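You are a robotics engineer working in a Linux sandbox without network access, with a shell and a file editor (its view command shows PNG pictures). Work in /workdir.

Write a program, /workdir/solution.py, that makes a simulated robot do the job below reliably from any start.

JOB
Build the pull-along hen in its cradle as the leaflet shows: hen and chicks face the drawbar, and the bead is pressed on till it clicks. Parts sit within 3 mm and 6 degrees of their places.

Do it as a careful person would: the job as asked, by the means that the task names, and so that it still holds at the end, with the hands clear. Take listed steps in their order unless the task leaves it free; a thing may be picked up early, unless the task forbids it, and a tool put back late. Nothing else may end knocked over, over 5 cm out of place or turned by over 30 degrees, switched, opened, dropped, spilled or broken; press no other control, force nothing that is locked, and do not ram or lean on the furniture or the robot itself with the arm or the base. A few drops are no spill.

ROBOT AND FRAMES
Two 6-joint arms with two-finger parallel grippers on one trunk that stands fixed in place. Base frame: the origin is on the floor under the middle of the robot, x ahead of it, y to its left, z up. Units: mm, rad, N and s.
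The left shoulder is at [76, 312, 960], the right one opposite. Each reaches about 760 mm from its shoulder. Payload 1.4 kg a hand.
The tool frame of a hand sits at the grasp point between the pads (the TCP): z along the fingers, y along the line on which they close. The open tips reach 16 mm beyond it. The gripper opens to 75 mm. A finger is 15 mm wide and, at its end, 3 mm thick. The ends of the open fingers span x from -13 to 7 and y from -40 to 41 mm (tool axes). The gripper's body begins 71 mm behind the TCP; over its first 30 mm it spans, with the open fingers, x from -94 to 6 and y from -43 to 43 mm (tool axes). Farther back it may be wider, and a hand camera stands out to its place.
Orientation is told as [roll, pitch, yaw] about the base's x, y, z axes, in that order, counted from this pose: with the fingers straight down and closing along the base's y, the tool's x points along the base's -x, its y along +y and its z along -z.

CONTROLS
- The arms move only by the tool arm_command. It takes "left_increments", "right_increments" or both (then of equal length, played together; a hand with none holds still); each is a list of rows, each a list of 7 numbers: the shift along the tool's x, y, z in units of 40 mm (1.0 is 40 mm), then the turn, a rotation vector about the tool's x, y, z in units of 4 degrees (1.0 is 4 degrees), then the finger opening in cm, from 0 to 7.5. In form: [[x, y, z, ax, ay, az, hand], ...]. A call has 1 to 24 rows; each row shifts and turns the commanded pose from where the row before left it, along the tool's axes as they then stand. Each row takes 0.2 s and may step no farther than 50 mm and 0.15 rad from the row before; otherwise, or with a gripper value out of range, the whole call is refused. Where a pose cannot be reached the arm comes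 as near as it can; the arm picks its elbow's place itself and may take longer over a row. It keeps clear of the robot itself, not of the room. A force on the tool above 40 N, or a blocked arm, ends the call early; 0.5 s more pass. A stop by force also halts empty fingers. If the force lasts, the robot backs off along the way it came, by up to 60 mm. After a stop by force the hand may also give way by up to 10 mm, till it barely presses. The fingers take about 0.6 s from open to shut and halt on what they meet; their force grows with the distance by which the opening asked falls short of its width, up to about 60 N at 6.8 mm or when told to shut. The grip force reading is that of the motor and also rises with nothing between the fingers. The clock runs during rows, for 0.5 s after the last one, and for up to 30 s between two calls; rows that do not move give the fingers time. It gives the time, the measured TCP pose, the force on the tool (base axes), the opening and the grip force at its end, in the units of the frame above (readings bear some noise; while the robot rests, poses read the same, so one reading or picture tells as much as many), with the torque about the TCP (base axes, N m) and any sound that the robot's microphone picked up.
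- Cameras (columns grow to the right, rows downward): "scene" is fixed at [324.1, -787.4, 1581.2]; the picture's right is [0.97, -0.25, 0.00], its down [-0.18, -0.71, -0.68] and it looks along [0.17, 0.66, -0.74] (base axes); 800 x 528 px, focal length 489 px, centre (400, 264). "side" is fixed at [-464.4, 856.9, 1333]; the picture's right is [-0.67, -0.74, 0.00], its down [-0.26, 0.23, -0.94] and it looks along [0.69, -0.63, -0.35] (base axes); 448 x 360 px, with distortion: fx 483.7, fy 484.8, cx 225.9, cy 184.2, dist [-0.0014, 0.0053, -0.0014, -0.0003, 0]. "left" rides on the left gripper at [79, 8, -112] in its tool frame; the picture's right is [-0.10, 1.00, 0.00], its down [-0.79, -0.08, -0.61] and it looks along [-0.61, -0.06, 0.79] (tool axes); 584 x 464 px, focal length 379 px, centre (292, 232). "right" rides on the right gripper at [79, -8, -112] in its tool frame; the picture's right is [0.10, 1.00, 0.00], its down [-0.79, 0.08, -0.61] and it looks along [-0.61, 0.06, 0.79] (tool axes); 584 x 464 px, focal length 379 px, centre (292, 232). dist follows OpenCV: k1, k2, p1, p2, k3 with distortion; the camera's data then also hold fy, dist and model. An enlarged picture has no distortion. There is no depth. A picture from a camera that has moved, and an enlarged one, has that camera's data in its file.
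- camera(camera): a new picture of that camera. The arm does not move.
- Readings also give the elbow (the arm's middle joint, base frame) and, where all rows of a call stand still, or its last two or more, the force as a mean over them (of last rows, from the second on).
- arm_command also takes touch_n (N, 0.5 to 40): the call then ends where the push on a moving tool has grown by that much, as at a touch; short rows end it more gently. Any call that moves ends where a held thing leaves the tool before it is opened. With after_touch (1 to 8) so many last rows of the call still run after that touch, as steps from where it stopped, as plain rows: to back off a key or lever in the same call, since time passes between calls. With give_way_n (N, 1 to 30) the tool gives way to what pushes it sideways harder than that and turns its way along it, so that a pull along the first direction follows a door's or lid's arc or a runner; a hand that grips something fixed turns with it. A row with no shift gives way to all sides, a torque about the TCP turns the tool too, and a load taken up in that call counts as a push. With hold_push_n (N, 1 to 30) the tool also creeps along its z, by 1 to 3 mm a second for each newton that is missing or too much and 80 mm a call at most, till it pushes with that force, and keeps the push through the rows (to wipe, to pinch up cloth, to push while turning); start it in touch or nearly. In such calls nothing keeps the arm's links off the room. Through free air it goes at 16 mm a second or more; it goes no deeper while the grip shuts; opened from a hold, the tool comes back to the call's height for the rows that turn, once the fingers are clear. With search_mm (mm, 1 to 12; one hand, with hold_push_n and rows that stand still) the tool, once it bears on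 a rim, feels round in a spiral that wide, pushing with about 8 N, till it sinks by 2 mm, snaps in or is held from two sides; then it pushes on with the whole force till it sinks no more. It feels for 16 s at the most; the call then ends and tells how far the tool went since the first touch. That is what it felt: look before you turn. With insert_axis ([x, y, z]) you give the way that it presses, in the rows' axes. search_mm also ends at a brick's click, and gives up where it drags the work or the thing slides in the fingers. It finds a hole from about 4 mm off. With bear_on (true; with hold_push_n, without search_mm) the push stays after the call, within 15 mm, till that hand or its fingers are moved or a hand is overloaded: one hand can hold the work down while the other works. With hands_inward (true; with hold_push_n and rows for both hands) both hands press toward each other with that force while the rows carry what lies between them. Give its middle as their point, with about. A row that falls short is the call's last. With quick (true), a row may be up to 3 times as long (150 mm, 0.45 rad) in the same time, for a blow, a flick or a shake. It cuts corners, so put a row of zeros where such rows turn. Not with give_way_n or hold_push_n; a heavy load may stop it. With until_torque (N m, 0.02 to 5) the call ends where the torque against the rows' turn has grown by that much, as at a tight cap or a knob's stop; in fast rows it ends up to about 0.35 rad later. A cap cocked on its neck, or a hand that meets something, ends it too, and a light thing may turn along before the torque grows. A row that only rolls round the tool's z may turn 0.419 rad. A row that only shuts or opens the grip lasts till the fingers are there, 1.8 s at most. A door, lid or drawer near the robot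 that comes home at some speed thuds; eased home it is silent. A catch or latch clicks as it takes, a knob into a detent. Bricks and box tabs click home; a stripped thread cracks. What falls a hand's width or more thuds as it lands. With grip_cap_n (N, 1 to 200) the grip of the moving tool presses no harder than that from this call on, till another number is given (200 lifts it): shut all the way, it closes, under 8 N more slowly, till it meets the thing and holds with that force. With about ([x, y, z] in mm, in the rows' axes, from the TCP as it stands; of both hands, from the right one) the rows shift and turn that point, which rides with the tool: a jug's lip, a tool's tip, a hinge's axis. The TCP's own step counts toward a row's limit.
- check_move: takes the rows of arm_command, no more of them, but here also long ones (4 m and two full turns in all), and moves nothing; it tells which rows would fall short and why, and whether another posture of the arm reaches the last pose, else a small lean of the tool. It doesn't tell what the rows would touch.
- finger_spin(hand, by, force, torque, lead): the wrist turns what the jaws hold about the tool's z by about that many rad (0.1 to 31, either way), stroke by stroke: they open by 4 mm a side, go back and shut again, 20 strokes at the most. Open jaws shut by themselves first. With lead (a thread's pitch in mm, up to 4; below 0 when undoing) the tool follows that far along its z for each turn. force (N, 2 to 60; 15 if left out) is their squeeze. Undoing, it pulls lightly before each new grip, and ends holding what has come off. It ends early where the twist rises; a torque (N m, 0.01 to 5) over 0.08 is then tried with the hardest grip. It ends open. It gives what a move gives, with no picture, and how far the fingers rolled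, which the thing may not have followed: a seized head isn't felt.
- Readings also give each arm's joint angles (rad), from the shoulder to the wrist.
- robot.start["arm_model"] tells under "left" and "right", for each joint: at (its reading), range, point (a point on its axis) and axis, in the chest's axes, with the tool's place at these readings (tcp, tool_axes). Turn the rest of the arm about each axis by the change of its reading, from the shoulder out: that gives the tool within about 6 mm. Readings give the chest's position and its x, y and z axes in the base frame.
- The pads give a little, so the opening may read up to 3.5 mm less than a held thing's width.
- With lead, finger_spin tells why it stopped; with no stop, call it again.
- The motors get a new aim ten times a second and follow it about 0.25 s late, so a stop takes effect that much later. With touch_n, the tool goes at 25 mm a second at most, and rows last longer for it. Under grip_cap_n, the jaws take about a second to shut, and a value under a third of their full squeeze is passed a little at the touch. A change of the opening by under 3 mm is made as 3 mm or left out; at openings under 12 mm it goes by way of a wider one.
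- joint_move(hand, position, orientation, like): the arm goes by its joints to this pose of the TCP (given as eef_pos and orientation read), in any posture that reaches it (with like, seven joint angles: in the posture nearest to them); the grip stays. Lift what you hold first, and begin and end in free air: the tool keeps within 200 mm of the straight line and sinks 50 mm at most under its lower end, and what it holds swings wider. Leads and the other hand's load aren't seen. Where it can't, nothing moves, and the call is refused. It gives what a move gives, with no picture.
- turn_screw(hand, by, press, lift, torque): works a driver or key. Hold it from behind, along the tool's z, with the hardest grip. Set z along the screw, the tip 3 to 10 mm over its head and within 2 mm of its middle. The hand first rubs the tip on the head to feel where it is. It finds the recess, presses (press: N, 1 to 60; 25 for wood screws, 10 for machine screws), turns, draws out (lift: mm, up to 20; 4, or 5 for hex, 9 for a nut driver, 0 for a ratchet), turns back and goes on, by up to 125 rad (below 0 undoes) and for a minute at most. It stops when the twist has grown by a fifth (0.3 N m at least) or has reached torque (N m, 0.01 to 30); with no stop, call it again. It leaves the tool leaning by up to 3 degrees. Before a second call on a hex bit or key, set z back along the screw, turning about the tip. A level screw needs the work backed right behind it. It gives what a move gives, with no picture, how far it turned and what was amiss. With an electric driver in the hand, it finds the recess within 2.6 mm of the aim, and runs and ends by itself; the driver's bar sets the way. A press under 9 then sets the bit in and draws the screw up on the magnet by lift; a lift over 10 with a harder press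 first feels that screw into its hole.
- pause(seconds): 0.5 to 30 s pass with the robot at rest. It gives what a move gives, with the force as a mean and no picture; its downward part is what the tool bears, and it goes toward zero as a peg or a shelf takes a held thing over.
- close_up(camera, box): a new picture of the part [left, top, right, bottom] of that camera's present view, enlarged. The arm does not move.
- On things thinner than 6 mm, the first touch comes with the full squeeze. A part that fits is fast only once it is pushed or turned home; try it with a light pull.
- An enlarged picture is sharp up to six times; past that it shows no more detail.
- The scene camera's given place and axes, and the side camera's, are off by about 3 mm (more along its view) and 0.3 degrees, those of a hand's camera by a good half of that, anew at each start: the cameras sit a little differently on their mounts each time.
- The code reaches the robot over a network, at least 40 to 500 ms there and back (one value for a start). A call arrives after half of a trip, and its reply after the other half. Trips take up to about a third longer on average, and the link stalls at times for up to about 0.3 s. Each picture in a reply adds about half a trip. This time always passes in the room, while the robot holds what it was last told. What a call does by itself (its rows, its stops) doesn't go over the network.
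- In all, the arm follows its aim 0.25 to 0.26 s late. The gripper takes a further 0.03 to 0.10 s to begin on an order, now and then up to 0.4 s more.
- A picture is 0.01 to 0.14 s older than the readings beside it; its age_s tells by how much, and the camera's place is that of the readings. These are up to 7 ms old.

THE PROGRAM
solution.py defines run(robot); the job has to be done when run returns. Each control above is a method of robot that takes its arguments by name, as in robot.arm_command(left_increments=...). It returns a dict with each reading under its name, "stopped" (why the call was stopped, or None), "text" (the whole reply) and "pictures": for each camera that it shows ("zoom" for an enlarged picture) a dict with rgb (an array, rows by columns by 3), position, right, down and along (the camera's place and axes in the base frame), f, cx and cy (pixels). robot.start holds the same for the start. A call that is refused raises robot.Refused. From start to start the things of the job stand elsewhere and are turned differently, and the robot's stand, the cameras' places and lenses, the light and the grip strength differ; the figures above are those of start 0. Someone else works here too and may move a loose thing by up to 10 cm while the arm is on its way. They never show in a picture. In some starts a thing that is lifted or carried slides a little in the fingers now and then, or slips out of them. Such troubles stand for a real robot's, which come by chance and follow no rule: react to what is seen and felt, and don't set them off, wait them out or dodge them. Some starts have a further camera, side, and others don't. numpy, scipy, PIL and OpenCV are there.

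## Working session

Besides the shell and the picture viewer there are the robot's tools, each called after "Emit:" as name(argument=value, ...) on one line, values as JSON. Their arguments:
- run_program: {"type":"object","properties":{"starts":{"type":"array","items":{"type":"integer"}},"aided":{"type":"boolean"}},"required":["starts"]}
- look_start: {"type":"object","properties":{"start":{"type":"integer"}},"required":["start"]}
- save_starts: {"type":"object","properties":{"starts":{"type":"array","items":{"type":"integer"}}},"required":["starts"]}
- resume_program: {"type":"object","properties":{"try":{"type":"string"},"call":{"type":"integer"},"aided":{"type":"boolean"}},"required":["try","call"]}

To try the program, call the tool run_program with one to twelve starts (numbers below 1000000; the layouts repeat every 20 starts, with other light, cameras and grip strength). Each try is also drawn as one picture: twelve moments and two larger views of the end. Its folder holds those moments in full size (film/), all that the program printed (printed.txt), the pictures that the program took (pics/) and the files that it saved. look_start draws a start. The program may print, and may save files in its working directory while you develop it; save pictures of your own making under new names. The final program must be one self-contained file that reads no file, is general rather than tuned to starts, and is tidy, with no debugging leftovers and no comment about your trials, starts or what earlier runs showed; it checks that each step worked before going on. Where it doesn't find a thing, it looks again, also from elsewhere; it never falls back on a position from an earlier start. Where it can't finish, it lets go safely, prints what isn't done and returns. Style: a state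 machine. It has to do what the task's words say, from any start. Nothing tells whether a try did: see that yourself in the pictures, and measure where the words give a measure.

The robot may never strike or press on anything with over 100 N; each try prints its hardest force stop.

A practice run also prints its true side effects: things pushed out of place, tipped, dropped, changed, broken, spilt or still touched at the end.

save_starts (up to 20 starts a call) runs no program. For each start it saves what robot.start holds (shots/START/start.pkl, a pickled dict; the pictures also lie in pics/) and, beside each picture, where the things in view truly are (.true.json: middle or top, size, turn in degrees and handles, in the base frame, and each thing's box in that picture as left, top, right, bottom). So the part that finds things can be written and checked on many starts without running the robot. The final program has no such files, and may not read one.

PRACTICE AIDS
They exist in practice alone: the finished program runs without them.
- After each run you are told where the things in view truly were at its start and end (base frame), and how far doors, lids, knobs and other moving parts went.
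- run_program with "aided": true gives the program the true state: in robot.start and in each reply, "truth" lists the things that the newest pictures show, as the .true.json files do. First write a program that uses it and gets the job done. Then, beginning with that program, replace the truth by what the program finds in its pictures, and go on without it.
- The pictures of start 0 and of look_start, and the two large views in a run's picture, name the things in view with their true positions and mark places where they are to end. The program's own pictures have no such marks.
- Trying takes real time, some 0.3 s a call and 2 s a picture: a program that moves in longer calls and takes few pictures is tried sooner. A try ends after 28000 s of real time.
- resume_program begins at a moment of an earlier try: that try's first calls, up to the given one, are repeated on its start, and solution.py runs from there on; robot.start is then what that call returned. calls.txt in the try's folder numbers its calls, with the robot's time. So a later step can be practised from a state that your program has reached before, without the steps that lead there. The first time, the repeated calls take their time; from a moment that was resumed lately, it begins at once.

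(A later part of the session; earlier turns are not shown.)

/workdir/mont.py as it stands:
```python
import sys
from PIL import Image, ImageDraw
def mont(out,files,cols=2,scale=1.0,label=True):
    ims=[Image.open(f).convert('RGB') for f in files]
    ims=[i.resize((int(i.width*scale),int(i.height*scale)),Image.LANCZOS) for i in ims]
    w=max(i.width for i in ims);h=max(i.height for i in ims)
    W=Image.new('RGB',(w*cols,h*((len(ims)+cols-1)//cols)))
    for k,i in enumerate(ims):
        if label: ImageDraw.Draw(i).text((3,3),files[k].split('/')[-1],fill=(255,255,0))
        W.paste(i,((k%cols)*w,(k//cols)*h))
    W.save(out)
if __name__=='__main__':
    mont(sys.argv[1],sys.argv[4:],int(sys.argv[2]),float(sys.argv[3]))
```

View /tmp/a.png

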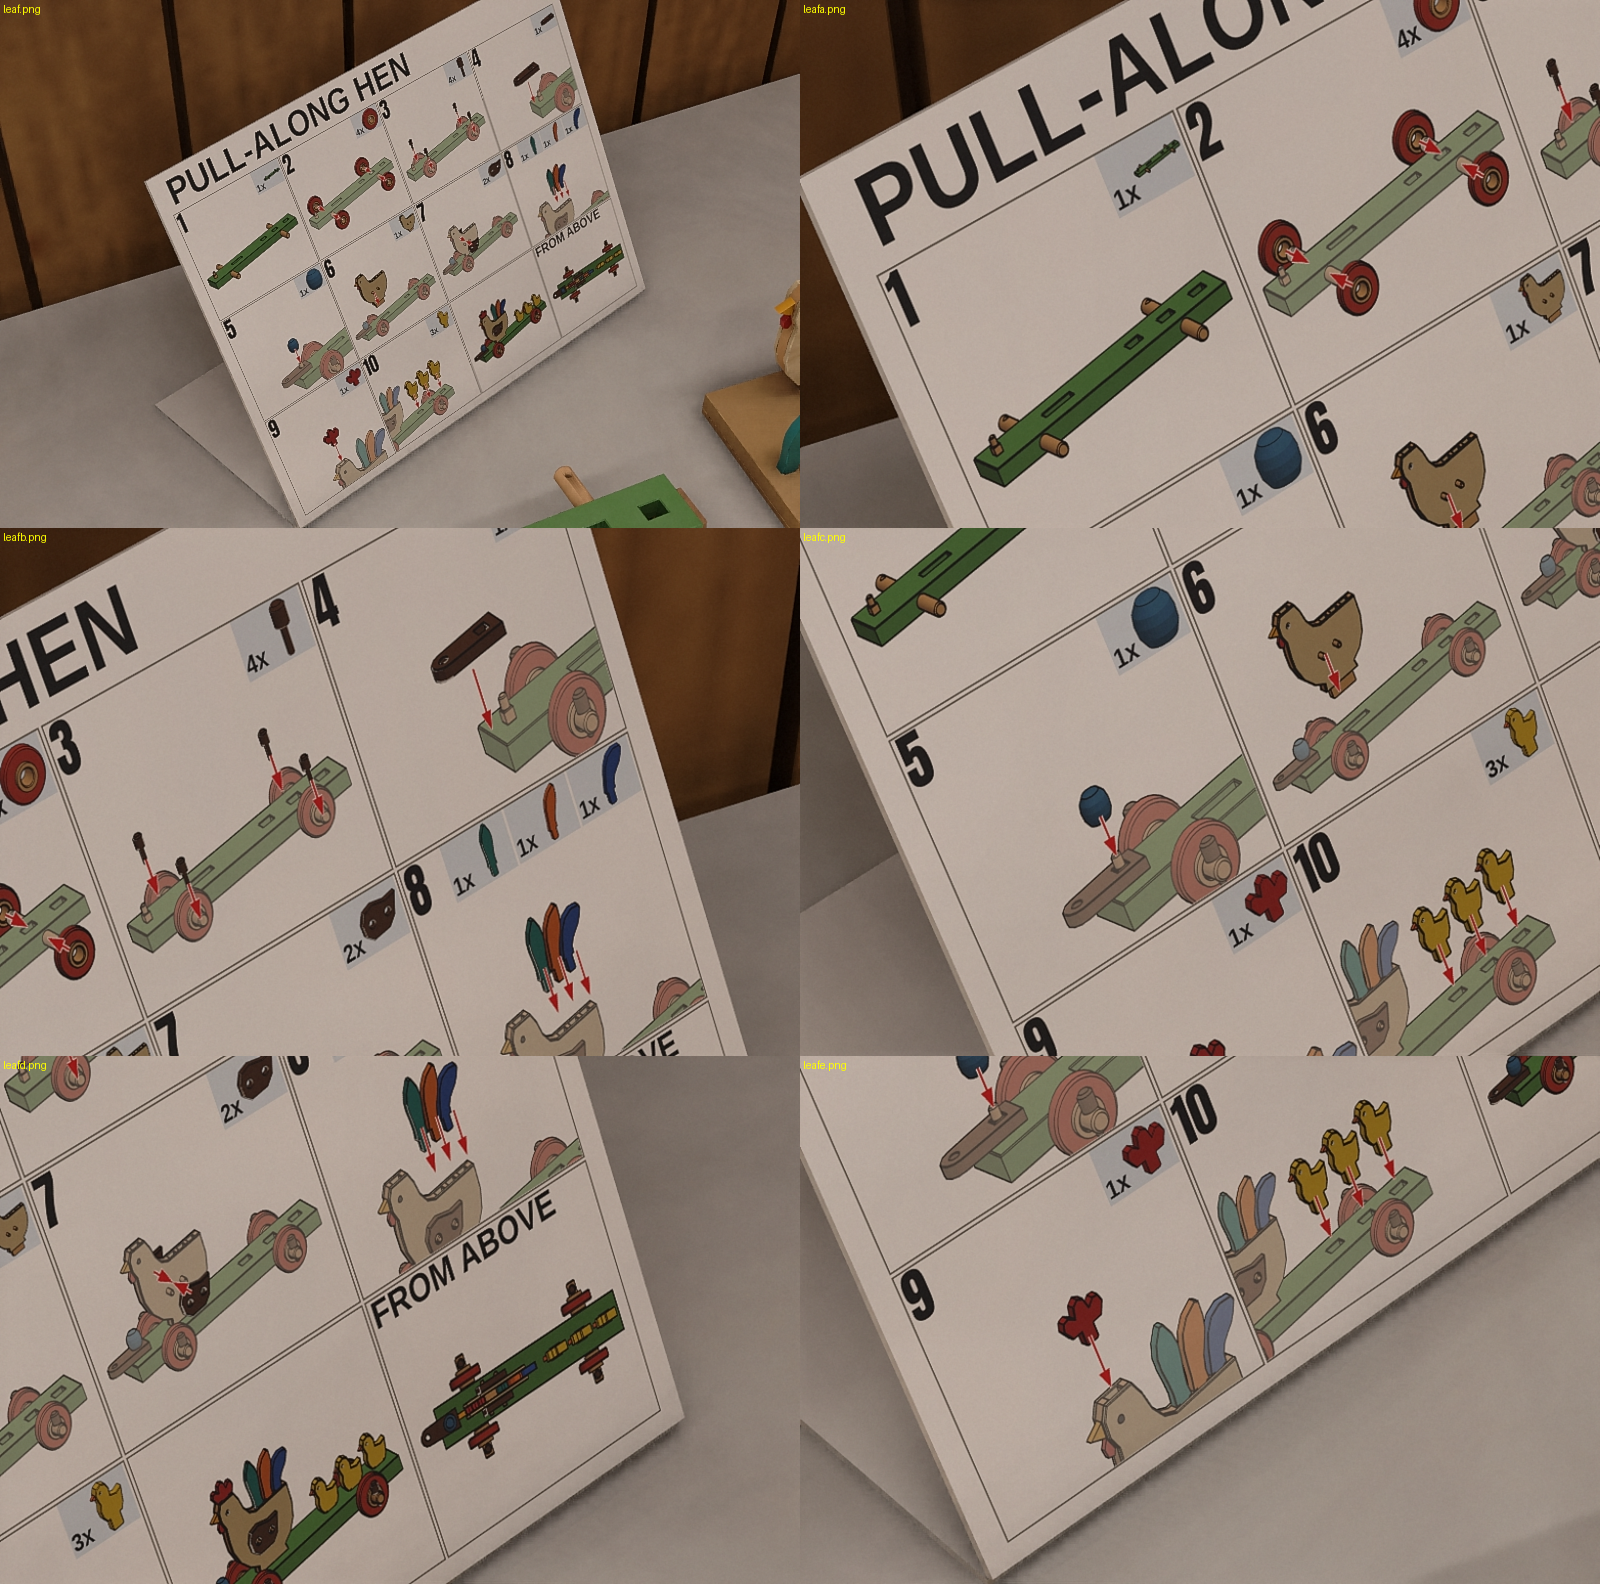

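View /tmp/b.png

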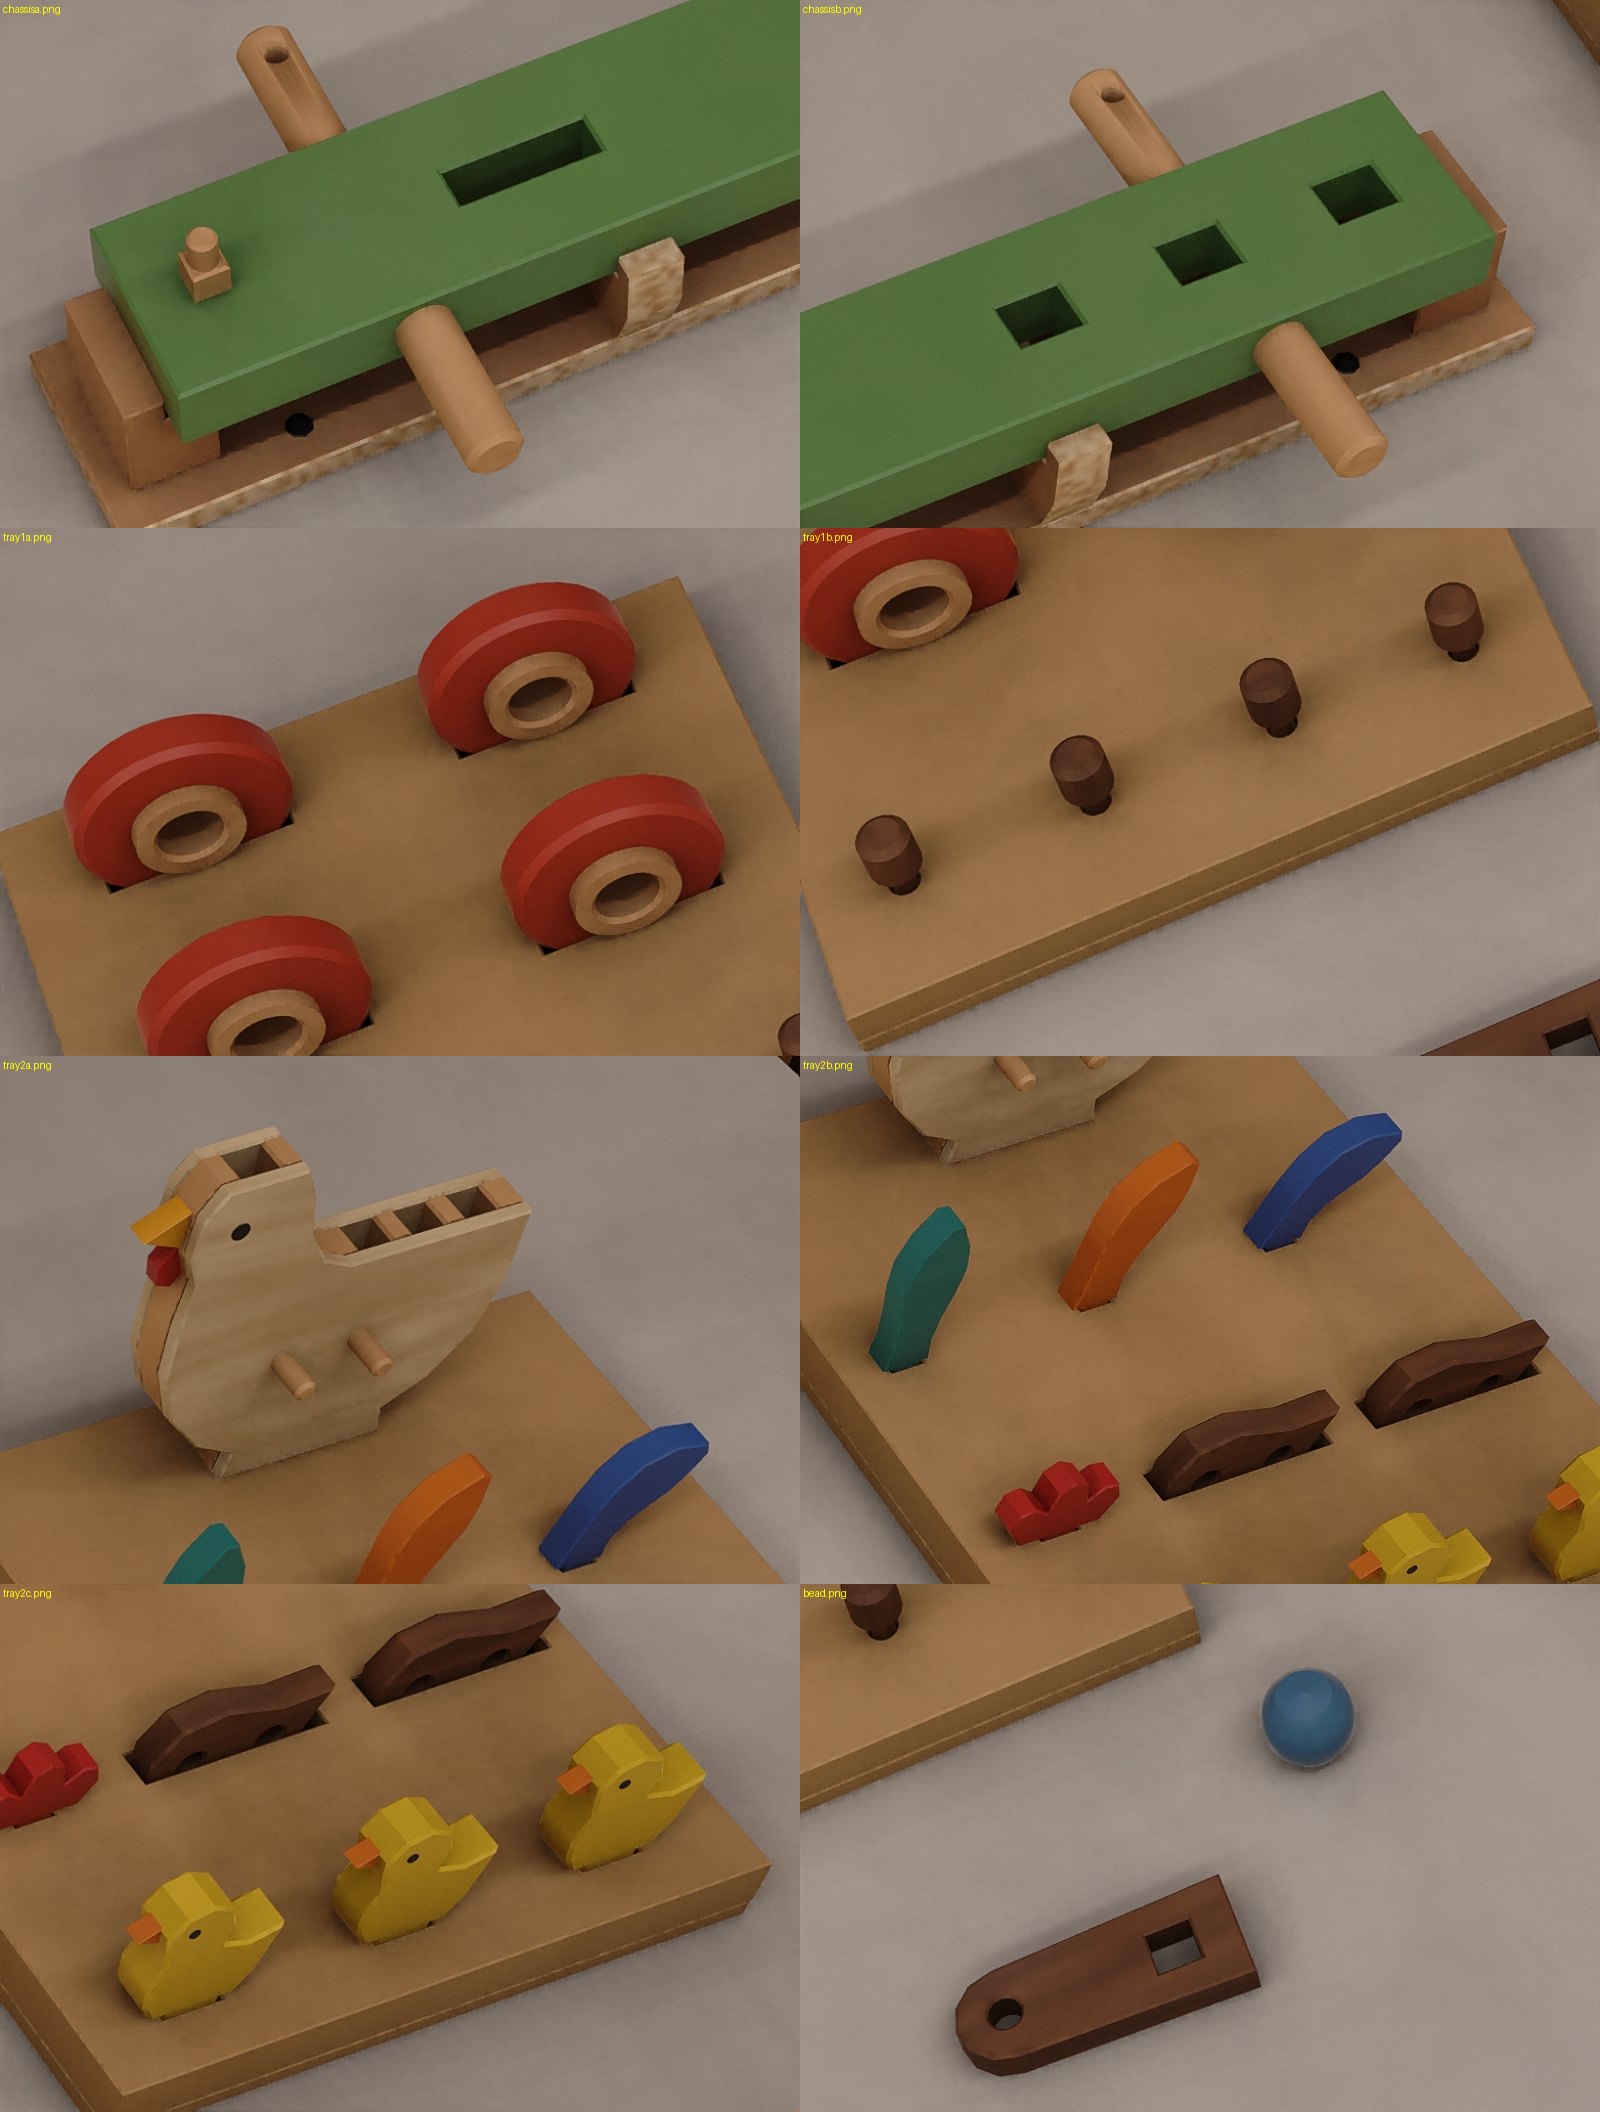

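```bash
cd /workdir; python3 - <<'E'
import json,pickle,numpy as np
np.set_printoptions(precision=2,suppress=True,linewidth=200)
names=set()
for i in range(20):
    t=json.load(open(f'shots/{i}/pics/000_scene.true.json'))['things']
    s=pickle.load(open(f'shots/{i}/start.pkl','rb'))
    for c in ('left','right','side','scene'):
        try:
            for x in json.load(open(f'shots/{i}/pics/000_{c}.true.json'))['things']: names.add(x['name'])
        except Exception as e: pass
    d={}
    for x in t: d.setdefault(x['name'],[]).append(x)
    w=np.mean([x['centre'] for x in d['red wheel']],0)
    p=s['pictures']
    print(i,len(t),'wh',w,d['red wheel'][0]['yaw'],'bar',d['walnut drawbar'][0]['centre'],d['walnut drawbar'][0]['yaw'],'hen',d['wooden hen'][0]['centre'],d['wooden hen'][0]['yaw'],'cam',p['scene']['position'],p['scene']['f'],p['scene']['rgb'].shape,'hf',p['left']['f'],p['right']['f'],p['left']['rgb'].shape,list(p), s['chest position'], [k for k in p['left'] if k in('dist','fy')])
print(names)
E
python3 mont.py /tmp/a.png 4 0.5 $(for i in 6 7 8 9 10 11 12 13 14 15 16 17 18 19; do echo shots/$i/pics/000_scene.png; done)
```

```text
0 16 wh [624.  303.5 773. ] -71.0 bar [389.0, 251.0, 745.0] -100.0 hen [636.0, -454.0, 816.0] -99.0 cam [ 324.1 -787.4 1581.2] 488.6 (528, 800, 3) hf 379.0 379.0 (464, 584, 3) ['scene', 'right', 'left', 'side'] [-0.1, 0.0, 959.9] []
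1 16 wh [617.5  231.75 773.  ] -85.0 bar [379.0, 311.0, 745.0] -60.0 hen [657.0, -399.0, 816.0] -88.0 cam [ 370.9  785.7 1496.6] 614.9 (528, 800, 3) hf 379.0 379.0 (464, 584, 3) ['scene', 'right', 'left', 'side'] [-0.1, 0.0, 960.0] []
2 16 wh [669.5  279.25 773.  ] -89.0 bar [451.0, 236.0, 745.0] -91.0 hen [633.0, -471.0, 816.0] -94.0 cam [ -68.1  266.8 1723.1] 725.3 (528, 800, 3) hf 379.0 379.0 (464, 584, 3) ['scene', 'right', 'left', 'side'] [-0.2, -0.0, 960.0] []
3 16 wh [595.5  256.75 773.  ] -109.0 bar [371.0, 292.0, 745.0] -59.0 hen [683.0, -490.0, 816.0] -105.0 cam [ 140.1  492.9 1724.8] 619.4 (528, 800, 3) hf 379.0 379.0 (464, 584, 3) ['scene', 'right', 'left', 'side'] [-0.1, -0.0, 960.0] []
4 16 wh [646.25 202.75 773.  ] -113.0 bar [423.0, 296.0, 745.0] -55.0 hen [611.0, -393.0, 816.0] -63.0 cam [ 261.8  588.5 1684. ] 592.1 (528, 800, 3) hf 379.0 379.0 (464, 584, 3) ['scene', 'right', 'left', 'side'] [0.1, -0.2, 960.0] []
5 16 wh [623. 219. 773.] -116.0 bar [410.0, 244.0, 745.0] -79.0 hen [658.0, -411.0, 816.0] -83.0 cam [ 925.7 1043.  1584.3] 725.3 (528, 800, 3) hf 379.0 379.0 (464, 584, 3) ['scene', 'right', 'left', 'side'] [0.0, -0.0, 960.1] []
6 16 wh [608.75 280.5  773.  ] -72.0 bar [374.0, 319.0, 745.0] -94.0 hen [712.0, -474.0, 816.0] -89.0 cam [ 125.7  447.5 1758.9] 590.9 (528, 800, 3) hf 379.0 379.0 (464, 584, 3) ['scene', 'right', 'left', 'side'] [0.0, -0.0, 959.9] []
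7 16 wh [583.25 209.25 773.  ] -86.0 bar [386.0, 309.0, 745.0] -70.0 hen [626.0, -484.0, 816.0] -89.0 cam [ 779.   606.8 1617.5] 612.3 (528, 800, 3) hf 379.0 379.0 (464, 584, 3) ['scene', 'right', 'left', 'side'] [0.1, 0.0, 959.9] []
8 16 wh [692.25 238.   773.  ] -76.0 bar [462.0, 344.0, 745.0] -121.0 hen [598.0, -393.0, 816.0] -83.0 cam [ 437.1 1134.4 1599. ] 725.3 (528, 800, 3) hf 379.0 379.0 (464, 584, 3) ['scene', 'right', 'left', 'side'] [-0.2, 0.1, 959.7] []
9 16 wh [646.5 219.  773. ] -88.0 bar [454.0, 188.0, 745.0] -87.0 hen [601.0, -450.0, 816.0] -92.0 cam [ 136.7  948.3 2171.3] 725.3 (528, 800, 3) hf 379.0 379.0 (464, 584, 3) ['scene', 'right', 'left', 'side'] [0.1, -0.0, 959.9] []
10 16 wh [603.5 205.5 773. ] -86.0 bar [397.0, 293.0, 745.0] -100.0 hen [621.0, -499.0, 816.0] -118.0 cam [-269.5 -546.9 1968.1] 725.3 (528, 800, 3) hf 379.0 379.0 (464, 584, 3) ['scene', 'right', 'left', 'side'] [-0.1, 0.1, 960.0] []
11 16 wh [663.25 276.   773.  ] -97.0 bar [474.0, 223.0, 745.0] -76.0 hen [612.0, -488.0, 816.0] -100.0 cam [  40.9  343.  1760.5] 685.7 (528, 800, 3) hf 379.0 379.0 (464, 584, 3) ['scene', 'right', 'left', 'side'] [0.1, 0.1, 960.0] []
12 16 wh [671. 265. 773.] -104.0 bar [469.0, 339.0, 745.0] -99.0 hen [614.0, -511.0, 816.0] -115.0 cam [ 280.8 -781.1 1645.8] 502.9 (528, 800, 3) hf 379.0 379.0 (464, 584, 3) ['scene', 'right', 'left', 'side'] [0.1, -0.0, 960.0] []
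13 16 wh [640.25 215.   773.  ] -83.0 bar [418.0, 251.0, 745.0] -98.0 hen [635.0, -426.0, 816.0] -78.0 cam [ 466.6  771.1 1524.5] 652.4 (528, 800, 3) hf 379.0 379.0 (464, 584, 3) ['scene', 'right', 'left', 'side'] [-0.0, 0.0, 960.1] []
14 16 wh [648.5 257.5 773. ] -74.0 bar [370.0, 274.0, 745.0] -68.0 hen [628.0, -418.0, 816.0] -78.0 cam [ 362.2  785.5 1474.6] 635.5 (528, 800, 3) hf 379.0 379.0 (464, 584, 3) ['scene', 'right', 'left', 'side'] [-0.1, -0.1, 959.8] []
15 16 wh [598.25 220.   773.  ] -102.0 bar [405.0, 300.0, 745.0] -88.0 hen [717.0, -459.0, 816.0] -95.0 cam [ 388.8 -868.4 1500. ] 531.9 (528, 800, 3) hf 379.0 379.0 (464, 584, 3) ['scene', 'right', 'left', 'side'] [-0.1, 0.0, 959.9] []
16 16 wh [622.5  288.75 773.  ] -95.0 bar [405.0, 251.0, 745.0] -81.0 hen [632.0, -495.0, 816.0] -108.0 cam [ -40.9  301.  1743.1] 560.9 (528, 800, 3) hf 379.0 379.0 (464, 584, 3) ['scene', 'right', 'left', 'side'] [0.0, -0.3, 960.1] []
17 16 wh [651.   268.25 773.  ] -101.0 bar [414.0, 282.0, 745.0] -94.0 hen [624.0, -421.0, 816.0] -80.0 cam [ 229.1 1049.5 1700.5] 725.3 (528, 800, 3) hf 379.0 379.0 (464, 584, 3) ['scene', 'right', 'left', 'side'] [-0.2, 0.1, 960.1] []
18 16 wh [598.   220.75 773.  ] -125.0 bar [360.0, 282.0, 745.0] -85.0 hen [659.0, -453.0, 816.0] -93.0 cam [ 169.8  444.2 1648.3] 537.6 (528, 800, 3) hf 379.0 379.0 (464, 584, 3) ['scene', 'right', 'left', 'side'] [-0.1, -0.0, 959.9] []
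19 16 wh [608. 226. 773.] -71.0 bar [397.0, 299.0, 745.0] -58.0 hen [675.0, -391.0, 816.0] -64.0 cam [ 423.2 -898.  1503.7] 522.7 (528, 800, 3) hf 379.0 379.0 (464, 584, 3) ['scene', 'right', 'left', 'side'] [-0.0, -0.0, 960.2] []
{'orange tail feather', 'blue tail feather', 'teal tail feather', 'walnut linchpin', 'walnut drawbar', 'walnut wing', 'wooden hen', 'red comb', 'red wheel'}
```

View /tmp/a.png

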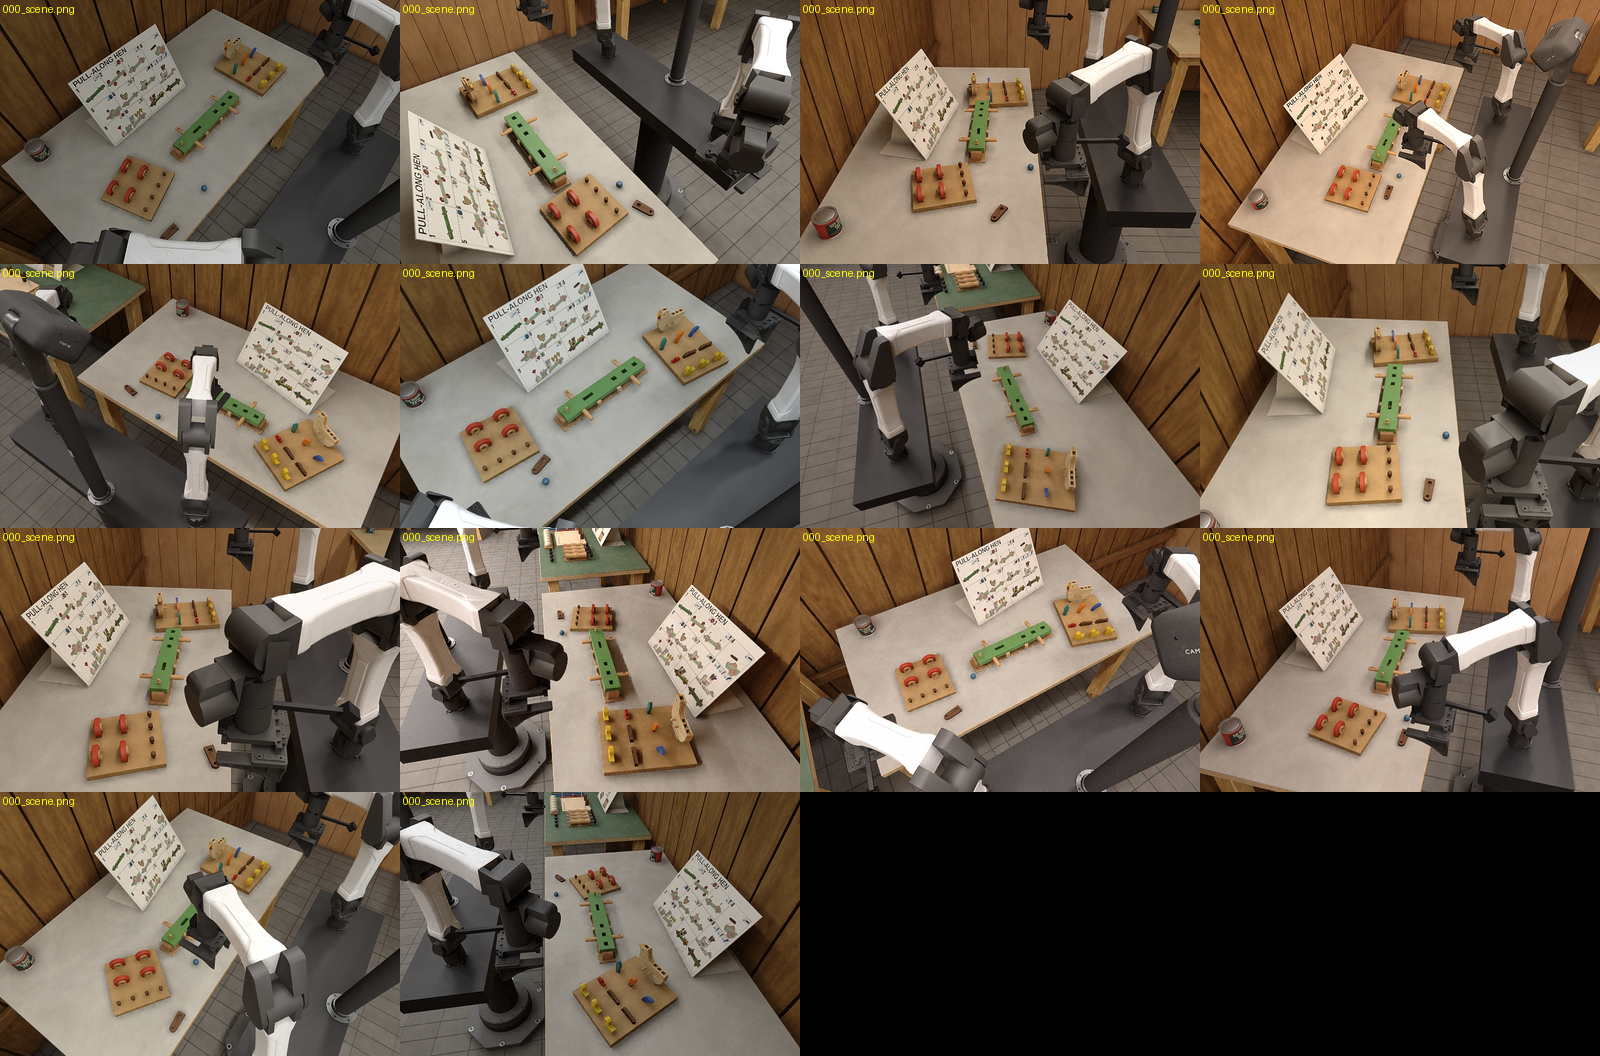

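```bash
cd /workdir; python3 - <<'E'
import json,pickle,numpy as np
for i in range(20):
    s=pickle.load(open(f'shots/{i}/start.pkl','rb'))
    print(i,s['left_eef_pos'],s['left_orientation'],s['right_eef_pos'],s['right_orientation'],s['left_finger_gap'], s['arm_model']['left']['point'][0],s['arm_model']['right']['point'][0])
E
cat > solution.py <<'E'
import numpy as np, time
from PIL import Image
from scipy.spatial.transform import Rotation as Rot
np.set_printoptions(precision=2,suppress=True,linewidth=200)
R0=np.diag([-1.,1,-1])
def pose(r,h):
    return np.array(r[h+'_eef_pos']), Rot.from_euler('xyz',r[h+'_orientation']).as_matrix()@R0
def run(robot):
    def show(tag,r,h='left'):
        print(tag,r['t'],r[h+'_eef_pos'],r[h+'_orientation'],r[h+'_ft_force'],r[h+'_moment'],r[h+'_finger_gap'],r['stopped'],list(r.get('pictures',{})))
    r=robot.start; show('start',r)
    for k in range(2):
        r=robot.arm_command(left_increments=[[0,0,0,0,0,0,7.5]]); show('zero',r)
    print(r['text']); print(list(r))
    r=robot.arm_command(left_increments=[[-1,-1,0,0,0,0,7.5]]*6); show('move',r)
    r=robot.arm_command(left_increments=[[0,0,0,0,0,0,7.5]]*3); show('zero',r)
    r=robot.pause(seconds=1); show('pause',r); print(r['text'])
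    for ax in range(3):
        for sg in (1,-1):
            for k in range(6):
                row=[0,0,0,0,0,0,7.5]; row[ax]=sg*1.5/40
                r=robot.arm_command(left_increments=[row]); show(f'step{ax} {sg}',r)
    r=robot.check_move(left_increments=[[-10,0,0,0,0,0,7.5]]); print(r)
    r=robot.camera(camera='left'); print(r['text'],list(r))
E
```

```text
0 [254.5, 471.5, 994.8] [0.01, 0.002, 0.005] [267.6, -454.0, 995.4] [-0.005, 0.003, -0.005] 75.0 [60.0, 300.0, -40.9] [60.0, -300.0, -40.9]
1 [256.3, 467.8, 995.8] [0.007, 0.002, 0.004] [266.4, -457.6, 996.4] [-0.01, 0.002, -0.005] 75.0 [60.0, 300.0, -40.9] [60.0, -300.0, -40.9]
2 [261.1, 462.4, 994.5] [0.007, 0.002, 0.004] [261.8, -462.8, 995.0] [-0.009, 0.0, -0.005] 75.0 [60.0, 300.0, -40.9] [60.0, -300.0, -40.9]
3 [257.1, 462.0, 994.1] [0.009, 0.001, 0.005] [261.2, -458.1, 994.5] [-0.01, 0.002, -0.005] 75.0 [60.0, 300.0, -40.9] [60.0, -300.0, -40.9]
4 [267.1, 450.0, 993.7] [0.007, 0.0, 0.007] [253.8, -472.3, 995.7] [-0.009, 0.0, -0.005] 74.9 [60.0, 300.0, -40.9] [60.0, -300.0, -40.9]
5 [265.3, 459.5, 995.3] [0.009, 0.002, 0.005] [258.2, -467.3, 995.5] [-0.007, 0.0, -0.007] 75.1 [60.0, 300.0, -40.9] [60.0, -300.0, -40.9]
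6 [257.7, 464.5, 994.9] [0.005, 0.003, 0.003] [262.2, -456.8, 995.5] [-0.009, -0.002, -0.005] 74.9 [60.0, 300.0, -40.9] [60.0, -300.0, -40.9]
7 [266.9, 453.2, 1022.8] [0.011, -0.002, 0.005] [255.2, -471.2, 995.2] [-0.009, 0.002, -0.007] 74.9 [60.0, 300.0, -40.9] [60.0, -300.0, -40.9]
8 [255.6, 469.5, 995.2] [0.006, 0.0, 0.004] [265.8, -453.0, 995.1] [-0.01, 0.0, -0.005] 75.0 [60.0, 300.0, -40.9] [60.0, -300.0, -40.9]
9 [302.5, 146.4, 1028.3] [-0.004, -0.014, -0.005] [254.6, -471.7, 996.0] [-0.009, 0.0, -0.007] 75.1 [60.0, 300.0, -40.9] [60.0, -300.0, -40.9]
10 [261.4, 461.5, 994.8] [0.007, 0.002, 0.003] [301.4, -146.0, 996.3] [-0.002, -0.005, 0.004] 75.0 [60.0, 300.0, -40.9] [60.0, -300.0, -40.9]
11 [262.5, 462.3, 994.8] [0.009, 0.0, 0.003] [261.4, -464.5, 995.6] [-0.009, 0.0, -0.004] 74.9 [60.0, 300.0, -40.9] [60.0, -300.0, -40.9]
12 [255.8, 470.6, 994.8] [0.009, 0.002, 0.005] [298.5, -148.5, 996.2] [0.005, 0.002, 0.004] 74.9 [60.0, 300.0, -40.9] [60.0, -300.0, -40.9]
13 [266.5, 452.3, 1022.4] [0.009, 0.002, 0.004] [253.6, -469.5, 994.6] [-0.008, 0.005, -0.005] 75.0 [60.0, 300.0, -40.9] [60.0, -300.0, -40.9]
14 [260.5, 460.6, 1022.7] [0.008, 0.0, 0.002] [261.3, -462.0, 995.2] [-0.007, 0.002, -0.004] 74.9 [60.0, 300.0, -40.9] [60.0, -300.0, -40.9]
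15 [263.1, 462.5, 995.2] [0.009, 0.0, 0.004] [260.1, -463.8, 994.6] [-0.009, 0.002, -0.005] 75.1 [60.0, 300.0, -40.9] [60.0, -300.0, -40.9]
16 [255.6, 463.4, 994.1] [0.005, 0.0, 0.006] [264.8, -458.1, 995.2] [-0.009, 0.004, -0.007] 74.9 [60.0, 300.0, -40.9] [60.0, -300.0, -40.9]
17 [257.4, 462.1, 994.1] [0.009, 0.0, 0.003] [263.5, -460.3, 995.4] [-0.007, 0.0, -0.006] 75.0 [60.0, 300.0, -40.9] [60.0, -300.0, -40.9]
18 [313.5, 113.4, 996.3] [-0.007, 0.0, -0.005] [258.1, -466.2, 995.2] [-0.01, 0.004, -0.005] 75.1 [60.0, 300.0, -40.9] [60.0, -300.0, -40.9]
19 [264.0, 454.5, 994.8] [0.007, 0.0, 0.004] [257.2, -468.3, 995.8] [-0.009, 0.002, -0.003] 75.0 [60.0, 300.0, -40.9] [60.0, -300.0, -40.9]
```

Emit:
run_program(starts=[2], aided=true)

```text
start 2: the program crashed; ended at 2 s after 3 calls; force stops 0; side effects: none; picture: runs/004_start2/film.png
truly, at the start (base frame, mm): red wheel middle [633.0, 325.0, 773.0], turned -89.0 degrees; walnut linchpin middle [558.0, 349.0, 763.0], turned -89.0 degrees; red wheel middle [636.0, 232.0, 773.0], turned -89.0 degrees; walnut linchpin middle [559.0, 301.0, 763.0], turned -89.0 degrees; red wheel middle [703.0, 327.0, 773.0], turned -89.0 degrees; walnut linchpin middle [560.0, 253.0, 763.0], turned -89.0 degrees; red wheel middle [706.0, 233.0, 773.0], turned -89.0 degrees; walnut linchpin middle [561.0, 205.0, 763.0], turned -89.0 degrees; walnut drawbar middle [451.0, 236.0, 745.0], turned -91.0 degrees; wooden hen middle [633.0, -471.0, 816.0], turned -94.0 degrees; walnut wing middle [483.0, -458.0, 764.0], turned -94.0 degrees; walnut wing middle [478.0, -534.0, 764.0], turned -94.0 degrees; red comb middle [488.0, -392.0, 768.0], turned -94.0 degrees; teal tail feather middle [563.0, -391.0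, 786.0], turned -94.0 degrees; orange tail feather middle [558.0, -464.0, 784.0], turned -94.0 degrees; blue tail feather middle [553.0, -538.0, 776.0], turned -94.0 degrees
truly, at the end (base frame, mm): red wheel middle [633.0, 325.0, 773.0], turned -89.0 degrees; walnut linchpin middle [558.0, 349.0, 763.0], turned -89.0 degrees; red wheel middle [636.0, 232.0, 773.0], turned -89.0 degrees; walnut linchpin middle [559.0, 301.0, 763.0], turned -89.0 degrees; red wheel middle [703.0, 327.0, 773.0], turned -89.0 degrees; walnut linchpin middle [560.0, 253.0, 763.0], turned -89.0 degrees; red wheel middle [706.0, 233.0, 773.0], turned -89.0 degrees; walnut linchpin middle [561.0, 205.0, 763.0], turned -89.0 degrees; walnut drawbar middle [451.0, 236.0, 745.0], turned -91.0 degrees; wooden hen middle [633.0, -471.0, 816.0], turned -94.0 degrees; walnut wing middle [483.0, -458.0, 764.0], turned -94.0 degrees; walnut wing middle [478.0, -534.0, 764.0], turned -94.0 degrees; red comb middle [488.0, -392.0, 768.0], turned -94.0 degrees; teal tail feather middle [563.0, -391.0, 786.0], turned -94.0 degrees; orange tail feather middle [558.0, -464.0, 784.0], turned -94.0 degrees; blue tail feather middle [553.0, -538.0, 776.0], turned -94.0 degrees
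start 0.0 [261.1, 462.4, 994.5] [0.007, 0.002, 0.004] [0.3, 0.4, 0.1] [-0.01, 0.0, 0.02] 75.0 None ['scene', 'right', 'left', 'side']
zero 0.8 [260.9, 462.6, 994.5] [0.007, 0.002, 0.004] [0.6, 0.4, -0.1] [0.0, 0.03, 0.01] 75.0 None []
zero 1.6 [260.9, 462.6, 994.5] [0.007, 0.002, 0.004] [0.2, 0.9, 0.1] [0.04, -0.01, -0.01] 75.0 None []
t: 1.6
left_eef_pos: [260.9, 462.6, 994.5]
left_orientation: [0.007, 0.002, 0.004]
left_ft_force: [0.2, 0.9, 0.1]
left_mean force: [0.31, 0.54, 0.19]
left_moment: [0.04, -0.01, -0.01]
left_finger_gap: 75.0
left_grip_force: 0.0
left_joint angles: [-0.583, 0.082, 0.0, 1.682, 1.374, 1.578, -0.579]
left_elbow: [94.9, 322.8, 1222.9]
right_eef_pos: [262.0, -462.8, 995.0]
right_orientation: [-0.011, 0.0, -0.005]
right_ft_force: [-0.5, 0.3, -0.2]
right_mean force: [0.12, 0.0, -0.32]
right_moment: [-0.01, -0.01, -0.04]
right_finger_gap: 75.0
right_grip_force: 0.1
right_joint angles: [-0.581, 0.084, 0.0, 1.681, 1.374, 1.58, -0.574]
right_elbow: [95.0, -322.9, 1223.1]
left joints allow a turn about the tool's z of: [1.396, -2.793]
chest position: [-0.2, -0.0, 960.0]
chest axes: [[1.0, 0.0, 0.0], [0.0, 1.0, 0.0], [0.0, 0.0, 1.0]]
['stopped', 'text', 't', 'left_eef_pos', 'left_orientation', 'left_ft_force', 'left_mean force', 'left_moment', 'left_finger_gap', 'left_grip_force', 'left_joint angles', 'left_elbow', 'right_eef_pos', 'right_orientation', 'right_ft_force', 'right_mean force', 'right_moment', 'right_finger_gap', 'right_grip_force', 'right_joint angles', 'right_elbow', "left joints allow a turn about the tool's z of", 'chest position', 'chest axes', 'truth', 'pictures']
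Traceback (most recent call last):
  File "solution.py", line 15, in run
    r=robot.arm_command(left_increments=[[-1,-1,0,0,0,0,7.5]]*6); show('move',r)
Refused: row 1 steps farther than a row can; nothing moved
```

```bash
cd /workdir; d=$(ls -d runs/* | tail -1); cat $d/printed.txt | cut -c1-1200; ls $d/pics | wc -l
```

```text
start 0.0 [261.1, 462.4, 994.5] [0.007, 0.002, 0.004] [0.3, 0.4, 0.1] [-0.01, 0.0, 0.02] 75.0 None ['scene', 'right', 'left', 'side']
zero 0.8 [260.9, 462.6, 994.5] [0.007, 0.002, 0.004] [0.6, 0.4, -0.1] [0.0, 0.03, 0.01] 75.0 None []
zero 1.6 [260.9, 462.6, 994.5] [0.007, 0.002, 0.004] [0.2, 0.9, 0.1] [0.04, -0.01, -0.01] 75.0 None []
t: 1.6
left_eef_pos: [260.9, 462.6, 994.5]
left_orientation: [0.007, 0.002, 0.004]
left_ft_force: [0.2, 0.9, 0.1]
left_mean force: [0.31, 0.54, 0.19]
left_moment: [0.04, -0.01, -0.01]
left_finger_gap: 75.0
left_grip_force: 0.0
left_joint angles: [-0.583, 0.082, 0.0, 1.682, 1.374, 1.578, -0.579]
left_elbow: [94.9, 322.8, 1222.9]
right_eef_pos: [262.0, -462.8, 995.0]
right_orientation: [-0.011, 0.0, -0.005]
right_ft_force: [-0.5, 0.3, -0.2]
right_mean force: [0.12, 0.0, -0.32]
right_moment: [-0.01, -0.01, -0.04]
right_finger_gap: 75.0
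right_grip_force: 0.1
right_joint angles: [-0.581, 0.084, 0.0, 1.681, 1.374, 1.58, -0.574]
right_elbow: [95.0, -322.9, 1223.1]
left joints allow a turn about the tool's z of: [1.396, -2.793]
chest position: [-0.2, -0.0, 960.0]
chest axes: [[1.0, 0.0, 0.0], [0.0, 1.0, 0.0], [0.0, 0.0, 1.0]]
['stopped', 'text', 't', 'left_eef_pos', 'left_orientation', 'left_ft_force', 'left_mean force', 'left_moment', 'left_finger_gap', 'left_grip_force', 'left_joint angles', 'left_elbow', 'right_eef_pos', 'right_orientation', 'right_ft_force', 'right_mean force', 'right_moment', 'right_finger_gap', 'right_grip_force', 'right_joint angles', 'right_elbow', "left joints allow a turn about the tool's z of", 'chest position', 'chest axes', 'truth', 'pictures']
Traceback (most recent call last):
  File "solution.py", line 15, in run
    r=robot.arm_command(left_increments=[[-1,-1,0,0,0,0,7.5]]*6); show('move',r)
Refused: row 1 steps farther than a row can; nothing moved
8
```

```bash
cd /workdir; sed -i 's/\[\[-1,-1,0,0,0,0,7.5\]\]\*6/[[-.75,-.75,0,0,0,0,7.5]]*8/; s/^def run(robot):/def run(robot):\n    import sys; sys.stdout=open("log.txt","w",buffering=1)/; s/print(r\[.text.\]); print(list(r))/pass/; s/; print(r\[.text.\])$//' solution.py; sed -i 's/r=robot.check_move(left_increments=\[\[-10,0,0,0,0,0,7.5\]\]); print(r)/r=robot.check_move(left_increments=[[-10,0,0,0,0,0,7.5]]); print(r["text"],list(r))/' solution.py
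```

```text
(no output)
```

Emit:
run_program(starts=[2], aided=true)

```text
start 2: the program ran to its end; ended at 35 s after 43 calls; force stops 0; side effects: none; picture: runs/005_start2/film.png
truly, at the start (base frame, mm): red wheel middle [633.0, 325.0, 773.0], turned -89.0 degrees; walnut linchpin middle [558.0, 349.0, 763.0], turned -89.0 degrees; red wheel middle [636.0, 232.0, 773.0], turned -89.0 degrees; walnut linchpin middle [559.0, 301.0, 763.0], turned -89.0 degrees; red wheel middle [703.0, 327.0, 773.0], turned -89.0 degrees; walnut linchpin middle [560.0, 253.0, 763.0], turned -89.0 degrees; red wheel middle [706.0, 233.0, 773.0], turned -89.0 degrees; walnut linchpin middle [561.0, 205.0, 763.0], turned -89.0 degrees; walnut drawbar middle [451.0, 236.0, 745.0], turned -91.0 degrees; wooden hen middle [633.0, -471.0, 816.0], turned -94.0 degrees; walnut wing middle [483.0, -458.0, 764.0], turned -94.0 degrees; walnut wing middle [478.0, -534.0, 764.0], turned -94.0 degrees; red comb middle [488.0, -392.0, 768.0], turned -94.0 degrees; teal tail feather middle [563.0, -391.0, 786.0], turned -94.0 degrees; orange tail feather middle [558.0, -464.0, 784.0], turned -94.0 degrees; blue tail feather middle [553.0, -538.0, 776.0], turned -94.0 degrees
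truly, at the end (base frame, mm): red wheel middle [633.0, 325.0, 773.0], turned -89.0 degrees; walnut linchpin middle [558.0, 349.0, 763.0], turned -89.0 degrees; red wheel middle [636.0, 232.0, 773.0], turned -89.0 degrees; walnut linchpin middle [559.0, 301.0, 763.0], turned -89.0 degrees; red wheel middle [703.0, 327.0, 773.0], turned -89.0 degrees; walnut linchpin middle [560.0, 253.0, 763.0], turned -89.0 degrees; red wheel middle [706.0, 233.0, 773.0], turned -89.0 degrees; walnut linchpin middle [561.0, 205.0, 763.0], turned -89.0 degrees; walnut drawbar middle [451.0, 236.0, 745.0], turned -91.0 degrees; wooden hen middle [633.0, -471.0, 816.0], turned -94.0 degrees; walnut wing middle [483.0, -458.0, 764.0], turned -94.0 degrees; walnut wing middle [478.0, -534.0, 764.0], turned -94.0 degrees; red comb middle [488.0, -392.0, 768.0], turned -94.0 degrees; teal tail feather middle [563.0, -391.0, 786.0], turned -94.0 degrees; orange tail feather middle [558.0, -464.0, 784.0], turned -94.0 degrees; blue tail feather middle [553.0, -538.0, 776.0], turned -94.0 degrees
```

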